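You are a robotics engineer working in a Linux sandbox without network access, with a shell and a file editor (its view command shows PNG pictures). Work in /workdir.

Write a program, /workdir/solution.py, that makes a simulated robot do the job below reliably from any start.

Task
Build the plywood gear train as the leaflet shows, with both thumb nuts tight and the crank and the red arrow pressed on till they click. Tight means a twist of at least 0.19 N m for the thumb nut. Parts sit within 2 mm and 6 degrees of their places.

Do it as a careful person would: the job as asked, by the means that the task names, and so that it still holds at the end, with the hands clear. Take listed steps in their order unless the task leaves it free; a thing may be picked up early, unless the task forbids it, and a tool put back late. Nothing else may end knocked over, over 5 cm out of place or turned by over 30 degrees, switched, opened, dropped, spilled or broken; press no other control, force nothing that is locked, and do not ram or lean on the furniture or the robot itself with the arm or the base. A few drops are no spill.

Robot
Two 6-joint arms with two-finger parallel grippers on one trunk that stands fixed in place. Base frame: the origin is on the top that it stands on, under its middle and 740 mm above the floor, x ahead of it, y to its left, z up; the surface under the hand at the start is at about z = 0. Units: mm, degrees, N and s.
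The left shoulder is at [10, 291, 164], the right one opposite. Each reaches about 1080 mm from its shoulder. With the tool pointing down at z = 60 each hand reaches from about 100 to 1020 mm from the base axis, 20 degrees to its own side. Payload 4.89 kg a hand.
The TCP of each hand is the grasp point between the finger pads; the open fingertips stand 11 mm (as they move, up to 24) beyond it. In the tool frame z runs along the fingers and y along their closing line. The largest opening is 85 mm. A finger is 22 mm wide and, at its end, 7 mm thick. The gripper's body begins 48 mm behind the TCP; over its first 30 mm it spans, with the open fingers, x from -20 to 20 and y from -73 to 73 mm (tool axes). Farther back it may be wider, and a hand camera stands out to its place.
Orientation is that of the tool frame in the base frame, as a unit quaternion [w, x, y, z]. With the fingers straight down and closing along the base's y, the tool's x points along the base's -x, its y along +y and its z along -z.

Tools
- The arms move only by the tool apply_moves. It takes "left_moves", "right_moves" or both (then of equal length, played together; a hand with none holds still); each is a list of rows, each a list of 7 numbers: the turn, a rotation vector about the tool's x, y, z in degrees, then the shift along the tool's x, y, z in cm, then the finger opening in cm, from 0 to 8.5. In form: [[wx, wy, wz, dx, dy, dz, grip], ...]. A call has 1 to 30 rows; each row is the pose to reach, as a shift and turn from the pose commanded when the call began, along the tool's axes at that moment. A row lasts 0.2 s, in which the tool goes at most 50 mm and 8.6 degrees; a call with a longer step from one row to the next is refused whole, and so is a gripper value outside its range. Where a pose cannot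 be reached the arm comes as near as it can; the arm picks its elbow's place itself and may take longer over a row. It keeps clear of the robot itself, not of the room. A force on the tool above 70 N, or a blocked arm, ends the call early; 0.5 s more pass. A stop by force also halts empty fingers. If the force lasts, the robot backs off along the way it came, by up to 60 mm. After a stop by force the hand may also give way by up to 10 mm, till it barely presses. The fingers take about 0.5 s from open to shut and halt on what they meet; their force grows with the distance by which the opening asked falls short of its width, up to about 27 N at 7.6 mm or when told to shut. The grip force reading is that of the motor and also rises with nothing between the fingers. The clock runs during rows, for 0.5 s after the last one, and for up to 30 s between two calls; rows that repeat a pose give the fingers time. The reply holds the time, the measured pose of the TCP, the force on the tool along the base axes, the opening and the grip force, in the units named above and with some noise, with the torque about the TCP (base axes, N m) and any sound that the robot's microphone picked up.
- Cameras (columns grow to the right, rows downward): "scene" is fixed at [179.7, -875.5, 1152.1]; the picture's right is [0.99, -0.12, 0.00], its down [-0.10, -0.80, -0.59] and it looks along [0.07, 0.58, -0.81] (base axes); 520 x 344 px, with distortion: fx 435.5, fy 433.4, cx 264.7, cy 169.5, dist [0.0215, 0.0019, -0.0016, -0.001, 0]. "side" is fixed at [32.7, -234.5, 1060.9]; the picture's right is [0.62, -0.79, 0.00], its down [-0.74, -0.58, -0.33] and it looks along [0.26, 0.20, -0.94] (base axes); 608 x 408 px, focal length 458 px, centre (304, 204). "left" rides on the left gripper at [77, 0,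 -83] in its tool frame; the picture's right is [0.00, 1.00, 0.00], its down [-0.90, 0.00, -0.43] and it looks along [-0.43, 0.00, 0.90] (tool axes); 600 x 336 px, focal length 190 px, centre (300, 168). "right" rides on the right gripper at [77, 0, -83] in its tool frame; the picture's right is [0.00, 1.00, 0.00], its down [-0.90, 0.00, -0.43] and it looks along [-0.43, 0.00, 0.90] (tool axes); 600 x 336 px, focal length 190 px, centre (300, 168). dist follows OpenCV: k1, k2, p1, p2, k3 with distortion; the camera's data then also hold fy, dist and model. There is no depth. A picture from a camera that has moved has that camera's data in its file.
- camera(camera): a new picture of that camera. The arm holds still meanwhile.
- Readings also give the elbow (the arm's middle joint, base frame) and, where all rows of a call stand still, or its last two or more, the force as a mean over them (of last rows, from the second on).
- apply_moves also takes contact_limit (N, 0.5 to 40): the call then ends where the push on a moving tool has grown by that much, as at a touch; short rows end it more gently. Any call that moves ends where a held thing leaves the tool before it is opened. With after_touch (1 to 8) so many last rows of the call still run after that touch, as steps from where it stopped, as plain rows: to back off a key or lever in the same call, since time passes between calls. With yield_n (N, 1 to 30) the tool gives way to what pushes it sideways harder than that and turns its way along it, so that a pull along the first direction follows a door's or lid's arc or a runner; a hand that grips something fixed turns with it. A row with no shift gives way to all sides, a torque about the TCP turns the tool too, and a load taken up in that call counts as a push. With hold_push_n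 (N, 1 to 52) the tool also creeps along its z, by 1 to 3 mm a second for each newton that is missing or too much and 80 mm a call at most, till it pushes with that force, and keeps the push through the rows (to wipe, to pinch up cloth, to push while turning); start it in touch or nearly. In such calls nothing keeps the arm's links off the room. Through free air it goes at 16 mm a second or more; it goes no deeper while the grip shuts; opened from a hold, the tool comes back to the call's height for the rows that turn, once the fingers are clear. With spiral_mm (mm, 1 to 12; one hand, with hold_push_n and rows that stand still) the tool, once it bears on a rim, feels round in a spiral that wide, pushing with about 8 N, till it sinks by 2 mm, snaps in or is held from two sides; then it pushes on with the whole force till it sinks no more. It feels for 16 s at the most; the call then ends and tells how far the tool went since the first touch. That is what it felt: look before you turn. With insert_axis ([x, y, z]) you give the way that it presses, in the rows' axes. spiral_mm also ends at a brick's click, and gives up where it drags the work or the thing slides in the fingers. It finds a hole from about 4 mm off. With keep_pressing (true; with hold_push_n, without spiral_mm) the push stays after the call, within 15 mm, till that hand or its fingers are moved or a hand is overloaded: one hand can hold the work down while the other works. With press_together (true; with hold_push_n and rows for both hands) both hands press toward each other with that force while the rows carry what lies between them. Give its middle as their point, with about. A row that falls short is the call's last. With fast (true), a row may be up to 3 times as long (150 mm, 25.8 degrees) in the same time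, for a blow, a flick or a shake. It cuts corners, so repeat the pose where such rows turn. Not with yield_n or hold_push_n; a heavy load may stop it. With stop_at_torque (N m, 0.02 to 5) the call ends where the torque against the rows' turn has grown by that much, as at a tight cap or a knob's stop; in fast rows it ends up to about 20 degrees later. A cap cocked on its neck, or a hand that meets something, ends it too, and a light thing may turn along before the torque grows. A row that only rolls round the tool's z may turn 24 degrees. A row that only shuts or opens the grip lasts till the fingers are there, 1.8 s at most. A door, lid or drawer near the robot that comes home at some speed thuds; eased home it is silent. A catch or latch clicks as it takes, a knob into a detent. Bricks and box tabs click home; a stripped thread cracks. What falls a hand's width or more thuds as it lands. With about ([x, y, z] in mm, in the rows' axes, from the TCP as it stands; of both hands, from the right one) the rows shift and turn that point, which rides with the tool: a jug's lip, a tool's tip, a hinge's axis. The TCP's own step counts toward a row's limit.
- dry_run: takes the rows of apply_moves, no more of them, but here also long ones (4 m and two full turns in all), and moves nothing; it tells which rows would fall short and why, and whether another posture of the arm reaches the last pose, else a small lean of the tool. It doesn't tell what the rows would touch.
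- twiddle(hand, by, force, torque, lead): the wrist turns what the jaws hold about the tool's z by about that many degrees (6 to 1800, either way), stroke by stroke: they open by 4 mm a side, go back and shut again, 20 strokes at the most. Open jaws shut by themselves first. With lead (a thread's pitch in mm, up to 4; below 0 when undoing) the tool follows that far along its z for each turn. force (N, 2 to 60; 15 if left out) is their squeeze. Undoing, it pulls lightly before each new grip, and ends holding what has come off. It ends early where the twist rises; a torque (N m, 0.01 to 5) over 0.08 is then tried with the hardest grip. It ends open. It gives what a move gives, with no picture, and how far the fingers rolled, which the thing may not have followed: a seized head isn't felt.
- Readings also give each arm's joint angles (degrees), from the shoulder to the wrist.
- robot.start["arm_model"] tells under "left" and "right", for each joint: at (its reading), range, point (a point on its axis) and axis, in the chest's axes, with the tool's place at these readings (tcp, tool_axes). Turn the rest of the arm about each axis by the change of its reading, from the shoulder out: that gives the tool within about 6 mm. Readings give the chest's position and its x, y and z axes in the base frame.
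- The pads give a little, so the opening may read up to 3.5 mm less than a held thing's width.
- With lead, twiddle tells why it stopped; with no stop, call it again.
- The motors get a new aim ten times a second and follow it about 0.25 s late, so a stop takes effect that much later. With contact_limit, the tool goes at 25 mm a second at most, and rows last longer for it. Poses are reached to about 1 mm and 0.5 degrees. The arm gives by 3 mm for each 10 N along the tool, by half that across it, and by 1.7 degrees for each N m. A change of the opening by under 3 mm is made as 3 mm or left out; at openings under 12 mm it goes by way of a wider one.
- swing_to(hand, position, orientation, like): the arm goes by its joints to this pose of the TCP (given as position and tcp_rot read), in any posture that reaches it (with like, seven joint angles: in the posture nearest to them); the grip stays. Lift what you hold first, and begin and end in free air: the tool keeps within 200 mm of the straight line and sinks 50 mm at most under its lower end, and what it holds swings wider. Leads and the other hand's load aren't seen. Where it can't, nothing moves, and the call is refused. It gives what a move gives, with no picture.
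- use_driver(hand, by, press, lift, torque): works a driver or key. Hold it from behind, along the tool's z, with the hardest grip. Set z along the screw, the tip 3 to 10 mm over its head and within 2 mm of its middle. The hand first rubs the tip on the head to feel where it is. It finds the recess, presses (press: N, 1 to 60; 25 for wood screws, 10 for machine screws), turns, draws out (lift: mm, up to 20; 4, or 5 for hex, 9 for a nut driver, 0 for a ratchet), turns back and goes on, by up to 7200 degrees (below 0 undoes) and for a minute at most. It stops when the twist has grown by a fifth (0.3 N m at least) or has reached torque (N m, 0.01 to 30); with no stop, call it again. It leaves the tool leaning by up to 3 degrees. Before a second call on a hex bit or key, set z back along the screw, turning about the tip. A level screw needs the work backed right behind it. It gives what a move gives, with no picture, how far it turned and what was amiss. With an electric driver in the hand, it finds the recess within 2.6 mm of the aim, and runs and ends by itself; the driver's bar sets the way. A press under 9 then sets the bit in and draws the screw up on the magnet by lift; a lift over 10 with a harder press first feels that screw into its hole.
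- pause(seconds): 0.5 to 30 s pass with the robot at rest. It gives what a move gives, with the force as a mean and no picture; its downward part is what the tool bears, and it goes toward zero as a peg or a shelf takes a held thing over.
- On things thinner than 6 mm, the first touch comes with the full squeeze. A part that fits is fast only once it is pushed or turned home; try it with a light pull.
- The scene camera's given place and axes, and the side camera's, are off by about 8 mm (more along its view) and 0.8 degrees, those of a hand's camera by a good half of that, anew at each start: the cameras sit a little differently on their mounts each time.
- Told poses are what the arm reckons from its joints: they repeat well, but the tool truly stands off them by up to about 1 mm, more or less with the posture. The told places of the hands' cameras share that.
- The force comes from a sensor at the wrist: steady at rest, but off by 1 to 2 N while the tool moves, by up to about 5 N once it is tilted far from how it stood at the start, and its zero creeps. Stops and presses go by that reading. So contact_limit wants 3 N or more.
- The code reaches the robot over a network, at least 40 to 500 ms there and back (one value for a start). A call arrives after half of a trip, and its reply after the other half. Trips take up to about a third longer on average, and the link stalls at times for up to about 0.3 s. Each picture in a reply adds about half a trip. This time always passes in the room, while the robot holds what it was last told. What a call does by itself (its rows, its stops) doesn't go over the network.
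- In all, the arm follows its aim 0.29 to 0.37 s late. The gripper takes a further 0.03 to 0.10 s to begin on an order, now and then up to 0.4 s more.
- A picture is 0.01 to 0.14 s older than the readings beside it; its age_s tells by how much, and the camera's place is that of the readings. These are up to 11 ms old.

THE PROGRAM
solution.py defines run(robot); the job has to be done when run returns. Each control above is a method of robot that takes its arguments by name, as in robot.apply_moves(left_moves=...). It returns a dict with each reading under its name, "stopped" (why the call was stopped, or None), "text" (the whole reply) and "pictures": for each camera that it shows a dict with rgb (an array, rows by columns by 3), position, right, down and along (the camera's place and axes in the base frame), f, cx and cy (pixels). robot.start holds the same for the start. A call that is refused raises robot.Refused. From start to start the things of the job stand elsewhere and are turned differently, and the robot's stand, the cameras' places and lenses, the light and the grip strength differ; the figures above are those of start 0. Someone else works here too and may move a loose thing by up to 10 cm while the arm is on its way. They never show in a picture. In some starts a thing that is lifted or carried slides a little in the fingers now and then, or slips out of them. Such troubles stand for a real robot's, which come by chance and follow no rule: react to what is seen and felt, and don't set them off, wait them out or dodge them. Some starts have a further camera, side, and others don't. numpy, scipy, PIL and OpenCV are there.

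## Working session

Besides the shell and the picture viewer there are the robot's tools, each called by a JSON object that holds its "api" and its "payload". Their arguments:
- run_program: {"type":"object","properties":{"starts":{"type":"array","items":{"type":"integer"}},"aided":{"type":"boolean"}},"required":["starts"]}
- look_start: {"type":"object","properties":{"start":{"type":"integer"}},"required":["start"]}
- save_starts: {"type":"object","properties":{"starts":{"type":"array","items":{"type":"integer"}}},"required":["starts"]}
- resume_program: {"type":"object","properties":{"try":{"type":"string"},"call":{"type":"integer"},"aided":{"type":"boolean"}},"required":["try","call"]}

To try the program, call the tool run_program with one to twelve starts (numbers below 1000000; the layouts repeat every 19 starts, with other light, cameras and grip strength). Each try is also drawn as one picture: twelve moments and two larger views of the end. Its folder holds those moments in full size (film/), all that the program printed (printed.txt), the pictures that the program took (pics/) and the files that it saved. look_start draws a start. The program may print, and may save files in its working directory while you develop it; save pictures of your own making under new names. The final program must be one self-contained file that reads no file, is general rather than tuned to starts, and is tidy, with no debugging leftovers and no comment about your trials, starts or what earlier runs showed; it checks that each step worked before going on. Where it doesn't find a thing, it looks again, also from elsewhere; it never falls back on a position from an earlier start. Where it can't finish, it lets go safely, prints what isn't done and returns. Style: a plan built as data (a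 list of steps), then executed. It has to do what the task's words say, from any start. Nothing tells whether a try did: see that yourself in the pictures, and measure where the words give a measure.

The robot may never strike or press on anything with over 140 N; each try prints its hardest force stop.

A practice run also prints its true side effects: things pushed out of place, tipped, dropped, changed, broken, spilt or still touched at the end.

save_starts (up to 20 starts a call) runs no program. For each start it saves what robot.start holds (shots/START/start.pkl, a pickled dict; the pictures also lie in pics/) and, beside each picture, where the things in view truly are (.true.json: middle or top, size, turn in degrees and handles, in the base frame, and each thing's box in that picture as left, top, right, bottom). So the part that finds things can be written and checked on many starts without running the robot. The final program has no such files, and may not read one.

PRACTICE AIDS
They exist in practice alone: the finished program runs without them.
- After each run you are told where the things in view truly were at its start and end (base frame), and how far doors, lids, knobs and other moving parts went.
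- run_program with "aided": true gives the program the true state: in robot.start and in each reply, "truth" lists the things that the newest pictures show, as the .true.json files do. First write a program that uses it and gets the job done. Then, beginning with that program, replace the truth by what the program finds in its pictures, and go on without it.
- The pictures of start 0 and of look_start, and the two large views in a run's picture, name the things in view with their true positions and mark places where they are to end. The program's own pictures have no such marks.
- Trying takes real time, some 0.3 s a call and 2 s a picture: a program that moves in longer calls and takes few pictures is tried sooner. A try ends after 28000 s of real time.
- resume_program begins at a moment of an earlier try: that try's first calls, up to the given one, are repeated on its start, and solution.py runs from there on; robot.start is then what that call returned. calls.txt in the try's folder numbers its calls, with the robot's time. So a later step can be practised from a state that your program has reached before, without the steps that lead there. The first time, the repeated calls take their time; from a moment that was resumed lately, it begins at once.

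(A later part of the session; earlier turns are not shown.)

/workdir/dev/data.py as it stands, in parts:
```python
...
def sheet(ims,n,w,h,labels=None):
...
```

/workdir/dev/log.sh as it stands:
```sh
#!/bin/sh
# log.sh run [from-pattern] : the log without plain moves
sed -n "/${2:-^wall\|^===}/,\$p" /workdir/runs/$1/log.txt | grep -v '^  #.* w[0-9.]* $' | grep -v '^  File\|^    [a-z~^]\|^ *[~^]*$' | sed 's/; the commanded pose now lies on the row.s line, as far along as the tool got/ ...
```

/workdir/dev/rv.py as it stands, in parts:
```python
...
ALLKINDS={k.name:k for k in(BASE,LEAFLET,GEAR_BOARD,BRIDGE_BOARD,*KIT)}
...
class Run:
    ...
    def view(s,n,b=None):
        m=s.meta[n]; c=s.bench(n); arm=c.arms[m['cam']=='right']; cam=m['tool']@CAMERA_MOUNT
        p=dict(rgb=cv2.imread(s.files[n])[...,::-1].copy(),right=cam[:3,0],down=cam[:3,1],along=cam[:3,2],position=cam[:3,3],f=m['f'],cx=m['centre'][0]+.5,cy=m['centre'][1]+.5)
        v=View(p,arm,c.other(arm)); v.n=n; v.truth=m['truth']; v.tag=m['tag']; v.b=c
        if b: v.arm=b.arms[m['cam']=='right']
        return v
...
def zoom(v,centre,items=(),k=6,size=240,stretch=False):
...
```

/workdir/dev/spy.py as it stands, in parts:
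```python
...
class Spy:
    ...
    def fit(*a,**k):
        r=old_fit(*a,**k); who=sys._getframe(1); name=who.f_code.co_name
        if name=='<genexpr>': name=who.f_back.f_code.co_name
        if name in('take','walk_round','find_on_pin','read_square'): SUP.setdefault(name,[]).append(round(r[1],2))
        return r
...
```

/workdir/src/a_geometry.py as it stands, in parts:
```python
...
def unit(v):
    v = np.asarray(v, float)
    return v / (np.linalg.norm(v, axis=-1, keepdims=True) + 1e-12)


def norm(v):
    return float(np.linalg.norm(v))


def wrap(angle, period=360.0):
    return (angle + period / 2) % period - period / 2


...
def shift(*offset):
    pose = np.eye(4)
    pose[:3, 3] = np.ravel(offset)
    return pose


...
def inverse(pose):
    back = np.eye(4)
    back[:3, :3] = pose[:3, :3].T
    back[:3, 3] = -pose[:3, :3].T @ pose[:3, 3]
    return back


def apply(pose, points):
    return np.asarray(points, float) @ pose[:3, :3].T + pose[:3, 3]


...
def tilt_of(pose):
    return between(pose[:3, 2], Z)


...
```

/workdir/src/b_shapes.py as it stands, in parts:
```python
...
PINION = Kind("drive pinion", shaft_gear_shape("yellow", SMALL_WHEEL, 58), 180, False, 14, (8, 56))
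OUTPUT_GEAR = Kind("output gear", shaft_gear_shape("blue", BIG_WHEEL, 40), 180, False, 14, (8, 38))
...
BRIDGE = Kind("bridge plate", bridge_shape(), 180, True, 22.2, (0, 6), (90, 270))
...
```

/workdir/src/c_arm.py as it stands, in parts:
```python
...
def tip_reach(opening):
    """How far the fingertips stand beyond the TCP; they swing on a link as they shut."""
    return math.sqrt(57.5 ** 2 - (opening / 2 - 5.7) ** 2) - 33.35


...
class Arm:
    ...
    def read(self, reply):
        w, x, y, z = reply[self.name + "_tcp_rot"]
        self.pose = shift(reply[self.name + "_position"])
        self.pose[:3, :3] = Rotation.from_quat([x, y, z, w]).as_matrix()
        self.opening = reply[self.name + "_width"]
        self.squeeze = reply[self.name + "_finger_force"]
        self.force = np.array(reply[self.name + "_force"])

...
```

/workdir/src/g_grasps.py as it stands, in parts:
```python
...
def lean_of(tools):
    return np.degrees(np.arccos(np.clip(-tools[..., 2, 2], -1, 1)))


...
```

```bash
cd /workdir && for s in 66 70 74; do echo $s; sh dev/log.sh 017_start$s '^=== step 9' 200 | sed '/=== step 11/q' | grep 'move\|TROUBLE\|round\|spot\|twiddle\|onpin' | cut -c1-175; done | head -90
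```

```text
66
 spot 286 True thumb nut c[ 198.07 -205.18    5.97] yaw 120.6 tilt 180.0 ~err[ 0.1  0.8 -0. ] yaw 91 tilt 180
 round 3 thumb nut c[ 198.45 -205.47    5.96] yaw 121.3 tilt 180.0 ~err[ 0.5  0.5 -0. ] yaw 91 tilt 180
   sups walk_round [0.54, 0.53, 0.41] 
 move right interim lean 50/40 worth 0.05 open 41 daring 0 goal [ 470.  -264.    15.6] tilt 90
 spot 311 True thumb nut c[ 467.64 -267.24   12.91] yaw -174.8 tilt 91.5 ~err[-0.4  0.8 -0.1] yaw 0 tilt 90
 round 3 thumb nut c[ 467.66 -267.26   12.64] yaw 179.6 tilt 89.9 ~err[-0.3  0.7 -0.4] yaw 0 tilt 90
   sups walk_round [0.4, 0.22] 
 move right interim lean 30/60 worth 0.52 open 41 daring 0 goal [ 290. -195.   19.] tilt 0
 spot 336 True thumb nut c[ 290.02 -195.39   21.99] yaw 73.6 tilt 0.0 ~err[ 0.   0.6 -0. ] yaw -43 tilt 0
 round 3 thumb nut c[ 289.82 -195.53   22.08] yaw 75.6 tilt 0.0 ~err[-0.2  0.5  0.1] yaw -43 tilt 0
   sups walk_round [0.49, 0.3] 
 move right direct lean 0/0 worth 2.04 open 41 daring 0 goal [288.16 -54.31  61.8 ] tilt 0
TROUBLE #353 the thumb nut slipped out of the fingers
 spot 357 True thumb nut c[ 288.13 -152.29   23.64] yaw -46.9 tilt 4.1 ~err[-0.9 -0.3  1.6] yaw -93 tilt 0
 round 3 thumb nut c[ 288.4  -152.28   22.38] yaw -45.9 tilt 2.8 ~err[-0.6 -0.3  0.4] yaw -93 tilt 0
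   sups walk_round [0.47, 0.39] 
 move right direct lean 3/0 worth 2.02 open 41 daring 0 goal [288.16 -54.31  61.8 ] tilt 0
 onpin 384 5.7 thumb nut c[287.28 -58.92  73.67] yaw 91.4 tilt 0.0 ~err[-0.7  0.1 -0.3] yaw 44 tilt 0
 onpin 390 6.3 thumb nut c[287.58 -58.98  74.27] yaw 91.3 tilt 0.0 ~err[-0.4  0.   0.3] yaw 44 tilt 0
  #392 870s twiddle r0 hand=right by=1440.0 torque=0.27 lead=1.0 p[287.  -59.2  91.7] F[ 0.2  0.7 -0.9] T[-0.06  0.02 -0.04] w38.5 fingers rolled: 1210.0 | strokes: 7
  #393 932s twiddle r0 hand=right by=1070.45 torque=0.27 lead=1.0 p[286.4 -59.3  89. ] F[ 0.6  0.  -0.6] T[ 0.03  0.07 -0.05] w38.5 fingers rolled: 910.0 | strokes: 6
  #394 954s twiddle r0 hand=right by=360.0 torque=0.27 lead=1.0 p[286.  -59.1  89. ] F[ 0.7  0.4 -1.1] T[-0.06  0.1  -0.04] w38.5 fingers rolled: 37.0 | strokes: 2 | stopped: 
 onpin 396 -0.4 thumb nut c[285.43 -59.32  67.58] yaw 91.2 tilt 0.0 ~err[-0.6 -0.3 -0.4] yaw 30 tilt 0
 spot 400 True thumb nut c[ 261.26 -423.69    5.98] yaw 168.0 tilt 0.0 ~err[ 0.3  0.3 -0. ] yaw 79 tilt 0
 round 2 thumb nut c[ 261.27 -423.74    6.11] yaw 168.6 tilt 0.0 ~err[0.3 0.3 0.1] yaw 79 tilt 0
   sups walk_round [0.5, 0.31] 
 move right direct lean 10/10 worth 1.48 open 41 daring 0 goal [339.18 158.13  61.97] tilt 0
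 onpin 424 6.0 thumb nut c[340.02 157.68  74.03] yaw -119.1 tilt 0.0 ~err[-1.  -0.3  0. ] yaw 152 tilt 0
 onpin 429 6.3 thumb nut c[339.87 157.41  74.25] yaw -119.1 tilt 0.0 ~err[-1.1 -0.6  0.3] yaw 152 tilt 0
  #431 1089s twiddle r0 hand=right by=1440.0 torque=0.27 lead=1.0 p[339.2 157.7  92.9] F[ 0.8 -0.2 -0.4] T[ 0.04  0.11 -0.03] w38.5 fingers rolled: 1080.0 | strokes: 7
  #432 1150s twiddle r0 hand=right by=1440.0 torque=0.27 lead=1.0 p[339.3 158.   90.2] F[ 1.   0.  -0.6] T[ 0.01  0.14 -0.05] w38.5 fingers rolled: 900.0 | strokes: 6
  #433 1184s twiddle r0 hand=right by=581.23 torque=0.27 lead=1.0 p[339.5 158.4  89.4] F[ 0.7 -0.1 -0.8] T[ 0.01  0.11 -0.05] w38.5 fingers rolled: 180.0 | strokes: 4 | stoppe
 onpin 435 -0.0 thumb nut c[339.07 157.9   67.98] yaw -119.4 tilt 0.0 ~err[-0.9 -0.1 -0. ] yaw 134 tilt 0
70
 spot 297 True thumb nut c[ 183.62 -160.41    6.  ] yaw -96.3 tilt 180.0 ~err[ 0.6 -0.4 -0. ] yaw -156 tilt 180
 round 3 thumb nut c[ 183.58 -160.15    5.47] yaw -95.9 tilt 180.0 ~err[ 0.6 -0.1 -0.5] yaw -156 tilt 180
   sups walk_round [0.44, 0.29] 
 move right interim lean 50/40 worth 0.01 open 41 daring 0 goal [ 440.  -294.    15.6] tilt 90
 spot 323 True thumb nut c[ 443.92 -299.23   13.62] yaw -178.8 tilt 90.8 ~err[-0.1 -0.2  0.6] yaw 180 tilt 90
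 round 3 thumb nut c[ 444.06 -299.53   11.97] yaw -179.8 tilt 90.3 ~err[ 0.1 -0.5 -1. ] yaw 180 tilt 90
   sups walk_round [0.35, 0.17] 
 move right interim lean 30/60 worth 0.49 open 41 daring 0 goal [ 440. -300.    3.] tilt 0
 spot 348 True thumb nut c[ 440.44 -299.95    5.94] yaw 30.4 tilt 0.0 ~err[ 0.4  0.1 -0.1] yaw 74 tilt 0
 round 3 thumb nut c[ 440.4  -299.85    5.67] yaw 30.2 tilt 0.0 ~err[ 0.4  0.2 -0.3] yaw 74 tilt 0
   sups walk_round [0.46, 0.32] 
 move right direct lean 0/0 worth 1.98 open 41 daring 0 goal [320.09 206.47  61.8 ] tilt 0
 onpin 374 5.6 thumb nut c[320.28 206.98  73.6 ] yaw 164.9 tilt 0.0 ~err[ 0.3 -0.  -0.4] yaw -151 tilt 0
 onpin 380 5.0 thumb nut c[320.2  206.99  73.02] yaw 164.6 tilt 0.0 ~err[ 0.2 -0.  -1. ] yaw -151 tilt 0
  #382 905s twiddle r0 hand=right by=1440.0 torque=0.27 lead=1.0 p[319.8 206.7  91.4] F[-0.7  0.3  0. ] T[-0.05 -0.1  -0.01] w38.3 fingers rolled: 1210.0 | strokes: 7
  #383 967s twiddle r0 hand=right by=969.29 torque=0.27 lead=1.0 p[319.5 207.6  89.3] F[-1.8  0.4 -0.9] T[-0.06 -0.26 -0.02] w38.3 fingers rolled: 910.0 | strokes: 6
  #384 989s twiddle r0 hand=right by=360.0 torque=0.27 lead=1.0 p[319.3 207.3  89. ] F[-0.4  1.  -0.3] T[-0.16 -0.05 -0.01] w38.3 fingers rolled: 40.0 | strokes: 2 | stopped: 
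 onpin 386 -0.5 thumb nut c[319.35 206.81  67.51] yaw 164.7 tilt 0.0 ~err[ 0.4 -0.2 -0.5] yaw -161 tilt 0
 spot 390 True thumb nut c[ 283.29 -389.78    5.95] yaw -39.0 tilt 0.0 ~err[ 0.3  0.2 -0. ] yaw -24 tilt 0
 round 3 thumb nut c[ 283.33 -389.96    5.93] yaw -39.5 tilt 0.0 ~err[ 0.3  0.  -0.1] yaw -24 tilt 0
   sups walk_round [0.49, 0.31] 
 move right direct lean 10/10 worth 1.72 open 41 daring 0 goal [320.03 -16.93  61.86] tilt 0
 onpin 419 5.1 thumb nut c[318.72 -17.46  73.12] yaw 45.0 tilt 0.0 ~err[-0.3  0.5 -0.9] yaw 63 tilt 0
 onpin 424 5.4 thumb nut c[319.3  -17.52  73.36] yaw 44.6 tilt 0.0 ~err[ 0.3  0.5 -0.6] yaw 63 tilt 0
  #426 1137s twiddle r0 hand=right by=1440.0 torque=0.27 lead=1.0 p[317.5 -17.6  90.4] F[-0.6  0.1  0.2] T[ 0.   -0.09 -0.02] w38.9 fingers rolled: 1100.0 | strokes: 7
  #427 1185s twiddle r0 hand=right by=611.74 torque=0.27 lead=1.0 p[317.1 -17.2  88.2] F[-1.   0.4 -0.3] T[-0.07 -0.15 -0.01] w38.9 fingers rolled: 612.0 | strokes: 5
  #428 1214s twiddle r0 hand=right by=360.0 torque=0.27 lead=0.05 p[316.4 -17.   86.6] F[-0.5  1.1 -0.6] T[-0.15 -0.08 -0.03] w38.3 fingers rolled: 360.0 | strokes: 4
  #429 1247s twiddle r0 hand=right by=360.0 torque=0.27 lead=0.05 p[315.2 -17.3  85.5] F[-0.7  0.6 -0.5] T[-0.09 -0.11 -0.02] w38.9 fingers rolled: 178.0 | strokes: 5 | stoppe
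 onpin 431 -0.5 thumb nut c[314.13 -18.09  67.49] yaw 43.2 tilt 0.0 ~err[ 0.1 -0.1 -0.5] yaw -46 tilt 0
74
 spot 331 True thumb nut c[ 229.9  -342.38    5.95] yaw 35.4 tilt 180.0 ~err[-0.1  0.6 -0.1] yaw -37 tilt 180
 move right interim lean 50/40 worth 0.01 open 41 daring 0 goal [ 215.   -189.     15.49] tilt 90
 spot 347 True thumb nut c[ 212.08 -190.84   12.77] yaw -5.4 tilt 91.6 ~err[ 0.1  0.2 -0.2] yaw 180 tilt 90
 round 3 thumb nut c[ 212.24 -190.87   12.81] yaw -1.5 tilt 90.2 ~err[ 0.2  0.1 -0.2] yaw 180 tilt 90
   sups walk_round [0.5, 0.47, 0.36, 0.23] 
 move right interim lean 16/57 worth 1.01 open 41 daring 0 goal [ 323.   -222.     26.14] tilt 45
 spot 372 True thumb nut c[ 330.85 -218.32   22.01] yaw 132.1 tilt 0.0 ~err[-0.2  0.7  0. ] yaw 82 tilt 0
 round 3 thumb nut c[ 330.59 -218.54   22.18] yaw 135.1 tilt 0.0 ~err[-0.4  0.5  0.2] yaw 82 tilt 0
   sups walk_round [0.46, 0.28] 
 move right direct lean 0/0 worth 1.99 open 41 daring 0 goal [338.36 101.51  61.97] tilt 0
 onpin 399 6.3 thumb nut c[338.6 101.5  74.3] yaw 141.3 tilt 0.0 ~err[0.6 0.5 0.3] yaw 88 tilt 0
 onpin 405 5.9 thumb nut c[338.46 101.2   73.89] yaw 141.4 tilt 0.0 ~err[ 0.5  0.2 -0.1] yaw 88 tilt 0
  #407 930s twiddle r0 hand=right by=1440.0 torque=0.27 lead=1.0 p[337.7 101.3  91.2] F[-0.7  0.2  0.1] T[-0.02 -0.13  0.03] w38.4 fingers rolled: 1210.0 | strokes: 7
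  #408 992s twiddle r0 hand=right by=881.42 torque=0.27 lead=1.0 p[337.6 101.6  89.9] F[0.2 0.6 0. ] T[-0.07  0.01  0.03] w38.4 fingers rolled: 881.0 | strokes: 6
  #409 1015s twiddle r0 hand=right by=413.42 torque=0.27 lead=1.0 p[337.2 102.   89.8] F[-0.5  0.2 -0.1] T[-0.02 -0.08  0.04] w38.4 fingers rolled: 76.0 | strokes: 3 | stopped
 onpin 411 0.4 thumb nut c[336.63 101.65  68.37] yaw 142.1 tilt 0.0 ~err[-0.4  0.6  0.4] yaw 70 tilt 0
 spot 415 True thumb nut c[ 339.45 -429.68   22.04] yaw -71.6 tilt 0.0 ~err[0.5 0.3 0. ] yaw 1 tilt 0
 round 3 thumb nut c[ 339.44 -429.53   22.45] yaw -72.1 tilt 0.0 ~err[0.4 0.5 0.5] yaw 1 tilt 0
   sups walk_round [0.44, 0.22] 
 move right direct lean 0/0 worth 2.03 open 41 daring 0 goal [ 305.09 -119.81   62.13] tilt 0
 onpin 442 5.9 thumb nut c[ 304.91 -120.06   73.93] yaw 81.9 tilt 0.0 ~err[-0.1 -0.1 -0.1] yaw 156 tilt 0
 onpin 447 6.2 thumb nut c[ 305.33 -120.17   74.2 ] yaw 81.8 tilt 0.0 ~err[ 0.3 -0.2  0.2] yaw 156 tilt 0
  #449 1158s twiddle r0 hand=right by=1440.0 torque=0.27 lead=1.0 p[ 303.  -120.2   92. ] F[ 0.4  0.3 -0.1] T[-0.05  0.05  0.02] w38.4 fingers rolled: 1100.0 | strokes: 7
  #450 1219s twiddle r0 hand=right by=1148.34 torque=0.27 lead=1.0 p[ 301.6 -120.9   89.4] F[-0.3  0.5 -0.1] T[-0.07 -0.05  0.03] w38.4 fingers rolled: 900.0 | strokes: 6
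  #451 1244s twiddle r0 hand=right by=360.0 torque=0.27 lead=1.0 p[ 301.6 -120.4   88.7] F[ 0.1  0.5 -0.2] T[-0.06 -0.01  0.03] w38.4 fingers rolled: 127.0 | strokes: 3 | stop
```

```bash
cd /workdir && export OMP_NUM_THREADS=1 OPENBLAS_NUM_THREADS=1 && cat > dev/s1.py <<'EOF'
# true slides in the fingers, in tool axes, for every picture with a load
exec(open('/workdir/dev/rv.py').read())
def loads(pattern='01[2-9]_*'):
    for d in sorted(glob.glob('/workdir/runs/'+pattern+'/spy.pkl')):
        R=Run(d.split('/')[3]); nominal=None; last=None
        for n,m in R.meta.items():
            a=m['state']['arms'][m['cam']=='right']
            if a['load'] is None: nominal=None; continue
            name=m['state']['things'][a['load']][0]; k=ALLKINDS[name]
            first=nominal is None
            if first: nominal=a['hold']
            c=apply(m['tool']@nominal,k.middle); T=[t for t in m['truth'] if t['name']==name]
            if not T: continue
            t=min(T,key=lambda t:norm(c-t['centre']))
            yield R,n,m,k,nominal,t,(t['centre']-c)@m['tool'][:3,:3],first
if __name__=='__main__':
    A=[]
    for R,n,m,k,h,t,d,first in loads():
        dt=t['tilt']-tilt_of(m['tool']@h)
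        if first: A.append(d)
        if first and (norm(d)>1.7 or abs(wrap(dt,180))>2.5): print(R.name,n,k.name,'lean %.0f'%lean_of(m['tool']),'down',(-m['tool'][2,:3]).round(2),'d',d.round(1),'dtilt %.0f'%wrap(dt,180))
    A=np.array(A); ok=np.linalg.norm(A,axis=1)<1.7; print(len(A),A[ok].mean(0),A[ok].std(0))
EOF
python dev/s1.py; grep -h "left the tool" runs/01*/log.txt | cut -c1-150
```

```text
012_start21 88 tall spacer lean 10 down [-0.17  0.    0.99] d [ 1.8 -0.1 -0.1] dtilt -0
012_start21 144 crank lean 0 down [-0.  0.  1.] d [-1.6 -0.3  1.2] dtilt 6
014_start56 266 pillar sleeve lean 0 down [-0.   -0.01  1.  ] d [-1.1 -1.4 -0.5] dtilt -0
017_start57 89 short spacer lean 0 down [-0.01 -0.    1.  ] d [-0.7  0.3  2.4] dtilt 2
017_start62 109 tall spacer lean 10 down [-0.17 -0.    0.99] d [ 0.7 -0.2 -0. ] dtilt 3
017_start64 88 short spacer lean 30 down [0.5  0.   0.87] d [ 3.8 -0.6 -2.5] dtilt 0
017_start66 254 pillar sleeve lean 0 down [ 0. -0.  1.] d [ 2.8  0.4 -2.2] dtilt 0
017_start66 330 thumb nut lean 60 down [-0.87 -0.    0.5 ] d [-0.4 -0.3  1.7] dtilt 2
017_start66 377 thumb nut lean 0 down [-0. -0.  1.] d [ 0.3 -0.  -0.3] dtilt 3
017_start72 332 bridge plate lean 0 down [-0.    0.01  1.  ] d [-0.7  0.6  3.8] dtilt -0
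017_start72 428 thumb nut lean 20 down [-0.34  0.    0.94] d [-0.4 -0.1 -0.9] dtilt 4
017_start72 475 arrow lean 10 down [0.17 0.01 0.99] d [ 1.2 -0.2  0.3] dtilt 5
017_start74 93 short spacer lean 20 down [-0.34  0.01  0.94] d [-3.1 -0.1 -0.6] dtilt -0
156 [ 0.00540867  0.01514383 -0.1150047 ] [0.47523489 0.36837754 0.52029713]
  #117 227s  l24  p[252.5 134.9 178.1] F[-0.7 -0.1 -0.2] T[ 0.03 -0.08  0.  ] w0.0 heard: thud | stopped in row 8 (left hand): the held thing left the
TROUBLE in attempt : the left hand did not arrive (stopped in row 8 (left hand): the held thing left the tool; the commanded pose is now the measured 
TROUBLE in carry_out : the left hand did not arrive (stopped in row 8 (left hand): the held thing left the tool; the commanded pose is now the measure
<run_path>.Trouble: the left hand did not arrive (stopped in row 8 (left hand): the held thing left the tool; the commanded pose is now the measured o
  #139 269s  l4  p[472.2 360.2 138.6] F[ 0.6 -0.1  0.4] T[ 0.02  0.09 -0.03] w0.0 stopped in row 4 (left hand): the held thing left the tool; the comm
  #90 206s  l15 contact=4 p[268.9 -36.1 108.5] F[-1.   0.3 -0.5] T[-0.05 -0.13  0.01] w0.0 stopped in row 14 (left hand): the held thing left the tool
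  #353 730s  r29  p[ 288.8 -141.2  157.8] F[ 0.3 -0.5 -1. ] T[ 0.09  0.01 -0.04] w0.0 heard: thud | stopped in row 11 (right hand): the held thing lef
```

```bash
cd /workdir && export OMP_NUM_THREADS=1 OPENBLAS_NUM_THREADS=1 && cat > /tmp/v1.py <<'EOF'
exec(open('/workdir/dev/s1.py').read().split("if __name__")[0])
want={('017_start57',89),('017_start62',109),('017_start62',135),('017_start64',88),('017_start66',254),('017_start74',93),('017_start72',475),('017_start72',332)}
ims=[];lab=[]
for R,n,m,k,h,t,d,first in loads('017_*'):
    if (R.name,n) in want:
        v=R.view(n); p=m['tool']@h; q=shift(np.array(t['centre'])-apply(p,k.middle))@p
        ims+= [zoom(v,apply(p,k.middle),[],k=5,size=260),zoom(v,apply(p,k.middle),[(k,q)],k=5,size=260)]; lab+=[R.name[4:]+' %d'%n,'true']
cv2.imwrite('/workdir/v/a.png',sheet(ims,4,260,260,lab))
EOF
python /tmp/v1.py; sh dev/log.sh 017_start66 '^=== step 6' 200 | head -14;  sh dev/log.sh 017_start74 '^=== step 0' 200 | head -14
```

```text
=== step 6 the pillar sleeve on the first post call 216 clock 442.0
 spot 220 True pillar sleeve c[ 321.87 -202.33   33.99] yaw 31.7 tilt 0.0 ~err[-0.1  0.7 -0. ] yaw -90 tilt 0
 move right direct lean 0/0 worth 2.29 open 34 daring 0 goal [287.19 -58.94  19.76] tilt 0
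   felt False miss [0.9 0.5 0.5] 
   sups take [0.73, 0.7] 
 load 230 sup 0.35 d [0.2 0.4 0. ] [ 0.  -0.2 -0. ] pillar sleeve c[286.45 -59.23 125.96] yaw 106.5 tilt 0.1 ~err[-0.5 -0.2 -0. ] yaw -15 tilt 0
 base sup 0.65 d [-0.07 -0.01] 0.08 err[-0.5 -0.2 -0. ] yaw 76 tilt 0
   felt False miss [ 0.6 -0.1  0.3] h 81.3
 load 233 sup 0.51 d [-0. -0.  0.] [ 0.  -0.1 -0. ] pillar sleeve c[287.86 -59.03  99.35] yaw 106.4 tilt 0.2 ~err[-0.1 -0.  -0.7] yaw -15 tilt 0
 base sup 0.71 d [0.35 0.13] -0.06 err[-0.1 -0.1 -0.1] yaw 76 tilt 0
  #234 478s  r21 contact=8.0 p[288.3 -58.  107.4] F[-0.3 -0.6 -1.4] T[ 0.07  0.06 -0.02] w17.9 stopped in row 5 (right hand): TOUCH
   felt True miss [ 0.  -0.1 56.4] h 71.8
  #235 491s  r3 hold_pu=8 spiral_=4 insert_=[ 0.   -0.01  1.  ] p[287.3 -58.7  54.9] F[0.3 0.4 0.3] T[ 0.04  0.01 -0.03] w17.9 the right tool went since the first touch: [-0.5, -0.2, -0.3] | stopped i
  #236 493s  r3 contact=8.0 p[287.3 -58.7  54.9] F[0.5 0.1 0. ] T[ 0.07  0.02 -0.03] w17.9 stopped in row 3 (right hand): TOUCH
=== step 0 the short spacer on the third axle call 74 clock 132.9
 spot 78 True short spacer c[242.44 457.91   4.5 ] yaw -167.2 tilt 0.0 ~err[ 0.4 -0.1 -0.5] yaw 131 tilt 0
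 move left direct lean 20/20 worth 1.17 open 36 daring 0 goal [318.49 -29.77  21.9 ] tilt 0
TROUBLE #79 there is no clear way for the left hand
the short spacer on the third axle: there is no clear way for the left hand
 spot 83 True short spacer c[242.26 458.02   4.5 ] yaw -167.2 tilt 0.0 ~err[ 0.3  0.  -0.5] yaw 131 tilt 0
 move left direct lean 20/20 worth 1.17 open 36 daring 0 goal [318.49 -29.77  21.9 ] tilt 0
   felt False miss [-0.2 -0.6 -0. ] 
   sups take [0.69, 0.65] 
 load 93 sup 0.56 d [-3.2  0.3 -0.8] [-0.  -1.  -0.3] short spacer c[319.63 -25.72 113.13] yaw -113.3 tilt 1.0 ~err[-0.4  0.3  0.1] yaw -155 tilt 0
 base sup 0.61 d [-0.31 -0.18] -0.05 err[-0.6  0.1  0. ] yaw -99 tilt 0
   felt False miss [ 0.9 -0.1  0.5] h 69.5
 load 96 sup 0.57 d [-0. -0. -0.] [-0.  -0.1 -0.2] short spacer c[319.16 -30.2   74.05] yaw -113.1 tilt 0.1 ~err[-0.8 -0.2 -1. ] yaw -155 tilt 1
 base sup 0.59 d [-0.1  -0.01] 0.04 err[-0.7  0.1 -0.1] yaw -99 tilt 0
```

View /workdir/v/a.png

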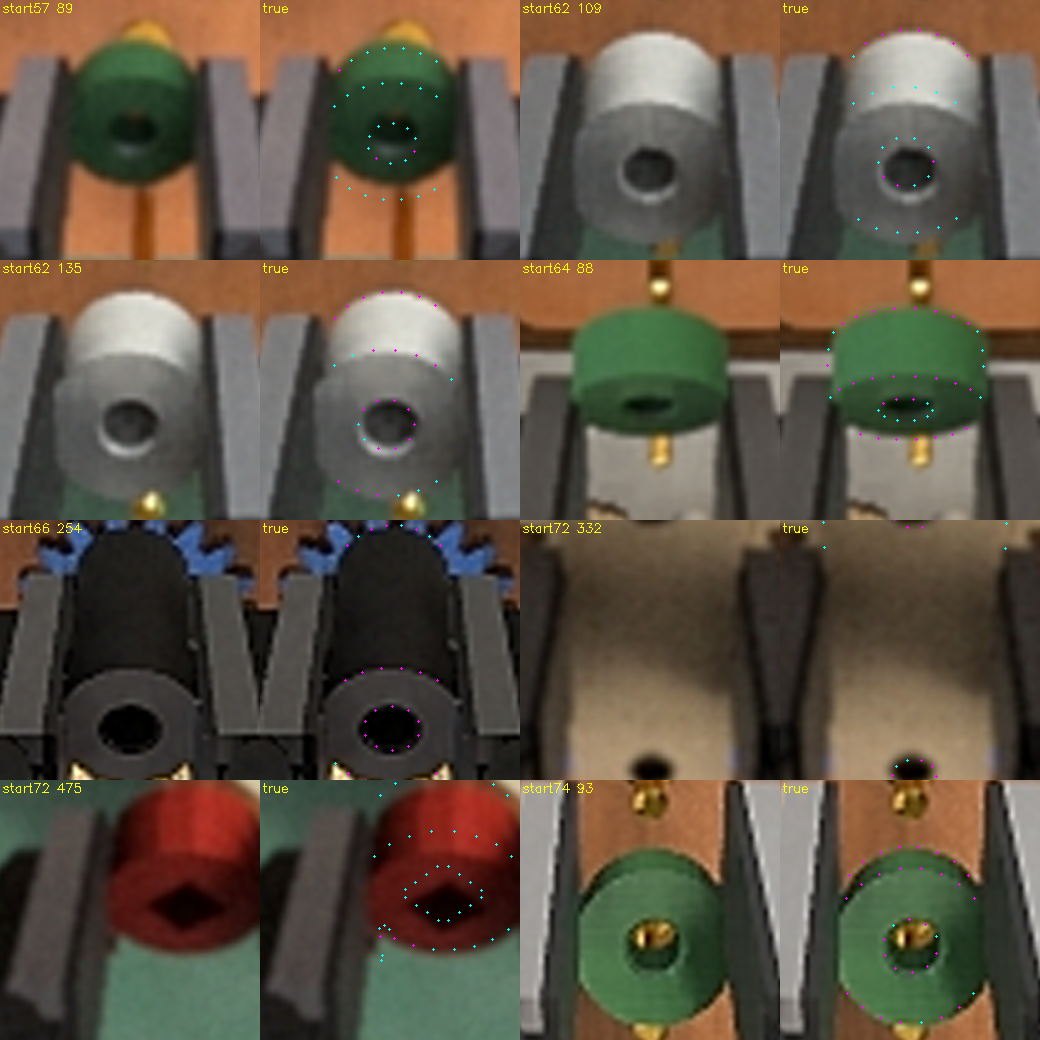

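```bash
cd /workdir && export OMP_NUM_THREADS=1 OPENBLAS_NUM_THREADS=1 && cat > /tmp/v2.py <<'EOF'
exec(open('/workdir/dev/s1.py').read().split("if __name__")[0])
for R,n,m,k,h,t,d,first in loads():
    if first and (lean_of(m['tool'])>8 or norm(d)>2) and k not in (BRIDGE,PINION,OUTPUT_GEAR):
        a=m['state']['arms'][m['cam']=='right']; e=apply(h,np.outer(k.zone,Z))[:,[0,2]]-(0,tip_reach(k.width))
        print(R.name[1:],n,k.name[:9],'lean %.0f'%lean_of(m['tool']),'line',e.round(1).tolist(),'w %.1f'%(a['opening']-k.width),'d',d.round(1).tolist())
EOF
python /tmp/v2.py; sed -n '/=== step 7/,/=== step 8/p' runs/017_start66/log.txt | head -24 | cut -c1-200
```

```text
12_start21 88 tall spac lean 10 line [[-1.0, 4.0], [2.1, -13.7]] w -1.7 d [1.8, -0.1, -0.1]
12_start21 144 crank lean 0 line [[-0.2, 0.9], [-0.2, -11.1]] w -0.4 d [-1.6, -0.3, 1.2]
12_start23 88 tall spac lean 10 line [[-1.3, 4.9], [1.9, -12.8]] w -0.4 d [-0.3, 0.4, -0.3]
12_start35 88 tall spac lean 10 line [[-1.6, -13.4], [1.5, 4.4]] w -1.7 d [-0.4, -0.4, 0.4]
14_start39 88 short spa lean 20 line [[7.3, -6.1], [10.4, 2.4]] w -0.5 d [-0.1, -0.3, 0.5]
14_start39 111 tall spac lean 10 line [[1.6, 4.1], [-1.5, -13.6]] w -1.6 d [0.2, -0.3, -0.5]
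14_start51 110 tall spac lean 10 line [[-1.7, 4.7], [1.5, -13.0]] w -1.5 d [0.2, 0.6, -0.3]
14_start54 109 tall spac lean 10 line [[-1.7, 3.3], [1.5, -14.4]] w -1.3 d [-0.3, 0.4, -0.3]
14_start54 186 double ge lean 30 line [[-10.9, -1.2], [-7.8, -6.4]] w 0.3 d [0.2, -0.5, 0.1]
14_start56 312 thumb nut lean 20 line [[7.7, -5.2], [10.6, 2.8]] w 0.5 d [0.3, -0.4, 0.2]
14_start56 345 thumb nut lean 30 line [[-9.4, -0.6], [-5.1, -8.0]] w -0.2 d [0.9, -0.5, 0.1]
17_start57 89 short spa lean 0 line [[-0.0, 1.9], [0.0, -7.1]] w -1.6 d [-0.7, 0.3, 2.4]
17_start62 109 tall spac lean 10 line [[-1.8, 4.4], [1.3, -13.4]] w -1.6 d [0.7, -0.2, -0.0]
17_start62 135 tall spac lean 10 line [[-1.5, 4.0], [1.6, -13.7]] w -1.6 d [0.2, -0.1, 0.0]
17_start62 161 tall spac lean 10 line [[-1.2, 4.1], [1.9, -13.7]] w -1.6 d [-0.1, -0.1, -0.1]
17_start63 88 short spa lean 10 line [[-1.1, 3.4], [0.4, -5.5]] w -0.8 d [0.2, 0.7, 0.7]
17_start64 88 short spa lean 30 line [[6.0, -5.8], [10.5, 2.0]] w -1.1 d [3.8, -0.6, -2.5]
17_start66 254 pillar sl lean 0 line [[-0.1, -23.6], [0.0, 12.4]] w -1.6 d [2.8, 0.4, -2.2]
17_start66 305 thumb nut lean 40 line [[-5.5, -3.6], [-12.0, 1.9]] w -0.2 d [-0.3, 0.6, -0.5]
17_start66 330 thumb nut lean 60 line [[-7.1, -0.3], [0.3, -4.6]] w -0.2 d [-0.4, -0.3, 1.7]
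17_start66 417 thumb nut lean 10 line [[4.8, 1.0], [6.3, -7.4]] w -0.2 d [1.1, -0.2, -0.4]
17_start70 109 tall spac lean 9 line [[1.9, 4.0], [-1.2, -13.8]] w -0.5 d [0.3, 0.1, -0.7]
17_start70 317 thumb nut lean 40 line [[-5.6, -4.1], [-12.1, 1.3]] w 0.7 d [0.3, -0.3, -0.9]
17_start70 342 thumb nut lean 60 line [[-6.4, -0.8], [1.0, -5.1]] w -0.3 d [-0.5, 0.3, 0.6]
17_start70 410 thumb nut lean 10 line [[-0.7, 1.3], [0.8, -7.1]] w 0.7 d [-0.0, 0.2, -0.5]
17_start72 210 double ge lean 20 line [[-10.0, -1.6], [-8.0, -7.3]] w 0.3 d [-0.3, 0.3, 0.3]
17_start72 428 thumb nut lean 20 line [[1.4, 3.6], [4.3, -4.4]] w 0.6 d [-0.4, -0.1, -0.9]
17_start72 475 arrow lean 10 line [[1.5, 5.2], [-0.6, -6.6]] w 0.1 d [1.2, -0.2, 0.3]
17_start74 93 short spa lean 20 line [[-10.9, 1.9], [-7.9, -6.5]] w -0.8 d [-3.1, -0.1, -0.6]
17_start74 205 double ge lean 30 line [[10.0, -1.8], [7.0, -7.0]] w 0.8 d [-0.7, 0.0, 1.4]
17_start74 341 thumb nut lean 40 line [[-6.2, -3.3], [-12.7, 2.1]] w -0.2 d [0.4, -0.0, -0.5]
17_start74 366 thumb nut lean 57 line [[-7.8, -3.9], [0.6, -2.4]] w 0.2 d [-0.3, -0.2, -0.6]
17_start74 477 arrow lean 30 line [[11.6, 3.5], [5.6, -6.9]] w -0.4 d [0.6, -0.0, -0.3]
=== step 7 the pillar sleeve on the second post call 240 clock 497.5
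  #241 500s  r6  p[ 449.2 -163.7  118.3]  w27.6 
 spot 243 True pillar sleeve c[ 441.62 -190.72   17.99] yaw -95.0 tilt 180.0 ~err[-0.4  0.3 -0. ] yaw -38 tilt 0
 move right direct lean 0/0 worth 2.31 open 34 daring 0 goal [339.65 158.3   55.94] tilt 180
  #244 503s  r1  p[ 449.1 -163.4  118.2]  w33.5 
  #245 506s  r14  p[ 441.7 -190.6  126.6]  w33.5 
  #248 515s  r29 contact=6.0 p[ 442.  -190.6   36.2]  w33.5 
   felt False miss [ 0.3 -0.1 -0.7] 
  #249 516s  r1  p[ 441.8 -190.6   36.3]  w16.4 
  #250 518s  r4  p[ 441.8 -190.5  127.1]  w16.4 
   sups take [0.65, 0.64] 
  #251 525s  r30  p[362.1  80.8 162.4]  w16.4 
  #252 527s  r9  p[338.9 158.6 144.4]  w16.4 
 load 254 sup 0.58 d [ 2.6  0.1 -2.4] [ 0.  -0.4  0.1] pillar sleeve c[339.69 160.95 128.22] yaw -13.3 tilt 179.6 ~err[-0.3 -0.   0.2] yaw 54 tilt 0
 base sup 0.61 d [-0.03  0.88] 0.04 err[-0.7  0.4 -0. ] yaw 76 tilt 0
  #255 532s  r10 contact=4 p[338.8 156.1 114.8]  w16.4 
   felt False miss [-0.  -0.6 -0.2] h 80.7
 load 257 sup 0.6 d [ 0.1  0.1 -0. ] [0.  0.1 0. ] pillar sleeve c[339.52 158.75  98.75] yaw -13.8 tilt 179.8 ~err[-0.5 -0.2 -0.3] yaw 54 tilt 1
 base sup 0.65 d [ 0.13 -0.44] 0.01 err[-0.5 -0.  -0. ] yaw 76 tilt 0
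  #258 539s  r21 contact=8.0 p[339.1 156.3  53.4] F[ 0.4 -0.1  0. ] T[ 0.03  0.07 -0.01] w16.4 stopped in row 21 (right hand): the force on the tool changed by as much as was asked; the commanded pose
   felt True miss [0.2 0.1 3.8] h 19.3
  #259 540s  r1  p[339.1 156.3  53.3]  w27.6 
 base sup 0.44 d [0.36 0.06] 0.07 err[-0.2  0.1 -0.1] yaw 76 tilt 0
 onpin 261 -0.8 pillar sleeve c[339.78 158.86  37.19] yaw -13.3 tilt 180.0 ~err[-0.2 -0.1 -0.8] yaw 54 tilt 0
```

```bash
cd /workdir && export OMP_NUM_THREADS=1 OPENBLAS_NUM_THREADS=1 && cat > dev/s2.py <<'EOF'
# caches all load pictures
exec(open('/workdir/dev/s1.py').read().split("if __name__")[0])
def load_views(pattern='01[2-9]_*'):
    out=[]
    for R,n,m,k,h,t,d,first in loads(pattern):
        try: v=R.view(n)
        except Exception: continue
        out.append((R.name[1:]+' %d'%n,v,k,h,t,d,first))
    return out
if __name__=='__main__':
    E={}
    for name,v,k,h,t,d,first in load_views('01[4-9]_*'):
        if norm(d)>1.7 or not first: continue
        c=apply(h,k.middle); axes=v.tool@shift(c); ray=unit(c-v.arm.mount[:3,3])
        p,s=fit(k,v.tool@h,[v],(),(5,1,5,.5,8,3),(2,2,1.5,1,1,1,1,1),axes)
        e=apply(inverse(v.tool)@p,k.middle)-c
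        E.setdefault(k.name,[]).append((e@ray,s))
    for k,e in E.items(): print(k,' '.join('%.1f'%a for a,s in e),'| sup %.2f'%np.mean([s for a,s in e]))
EOF
python dev/s2.py
```

```text
short spacer 0.7 0.7 -0.9 0.6 -1.1 0.3 -0.2 0.3 0.3 | sup 0.55
tall spacer -0.2 -0.1 -1.1 -0.2 -0.8 0.8 0.0 -1.3 -0.3 -0.4 -0.5 -1.0 | sup 0.50
drive pinion 0.9 -0.8 -0.0 -1.1 0.2 -0.1 0.2 1.1 1.6 -1.6 1.0 -0.9 | sup 0.52
double gear -0.6 -0.2 -1.3 -1.2 -0.8 -0.3 -0.2 -0.7 -1.1 -0.6 -0.4 -0.1 -0.1 0.5 -0.5 -0.7 0.0 -0.1 | sup 0.64
output gear -0.7 -1.1 0.3 -0.8 0.6 0.1 0.2 0.1 | sup 0.51
pillar sleeve 0.2 0.7 -0.3 1.0 1.1 -0.5 0.0 0.2 -1.1 -1.4 -1.5 0.1 0.4 0.4 -0.4 -1.2 -0.6 -0.7 0.4 0.0 -1.1 -1.2 0.0 0.7 0.3 -0.1 -0.4 0.1 -0.1 -1.7 -0.7 -0.9 -1.4 -1.1 0.0 -0.0 -0.1 0.2 -0.8 1.1 1.3 1.5 -0.2 0.3 | sup 0.55
bridge plate -0.0 0.1 0.9 0.3 0.4 | sup 0.62
thumb nut 0.8 -1.8 -1.0 -1.1 1.5 -0.4 -0.3 -0.2 0.3 -0.7 -1.0 -0.7 -4.0 3.1 -2.9 -0.8 0.6 | sup 0.50
arrow 0.6 0.9 1.1 1.5 0.5 0.4 | sup 0.52
crank 0.9 1.0 1.2 -0.1 1.2 | sup 0.52
```

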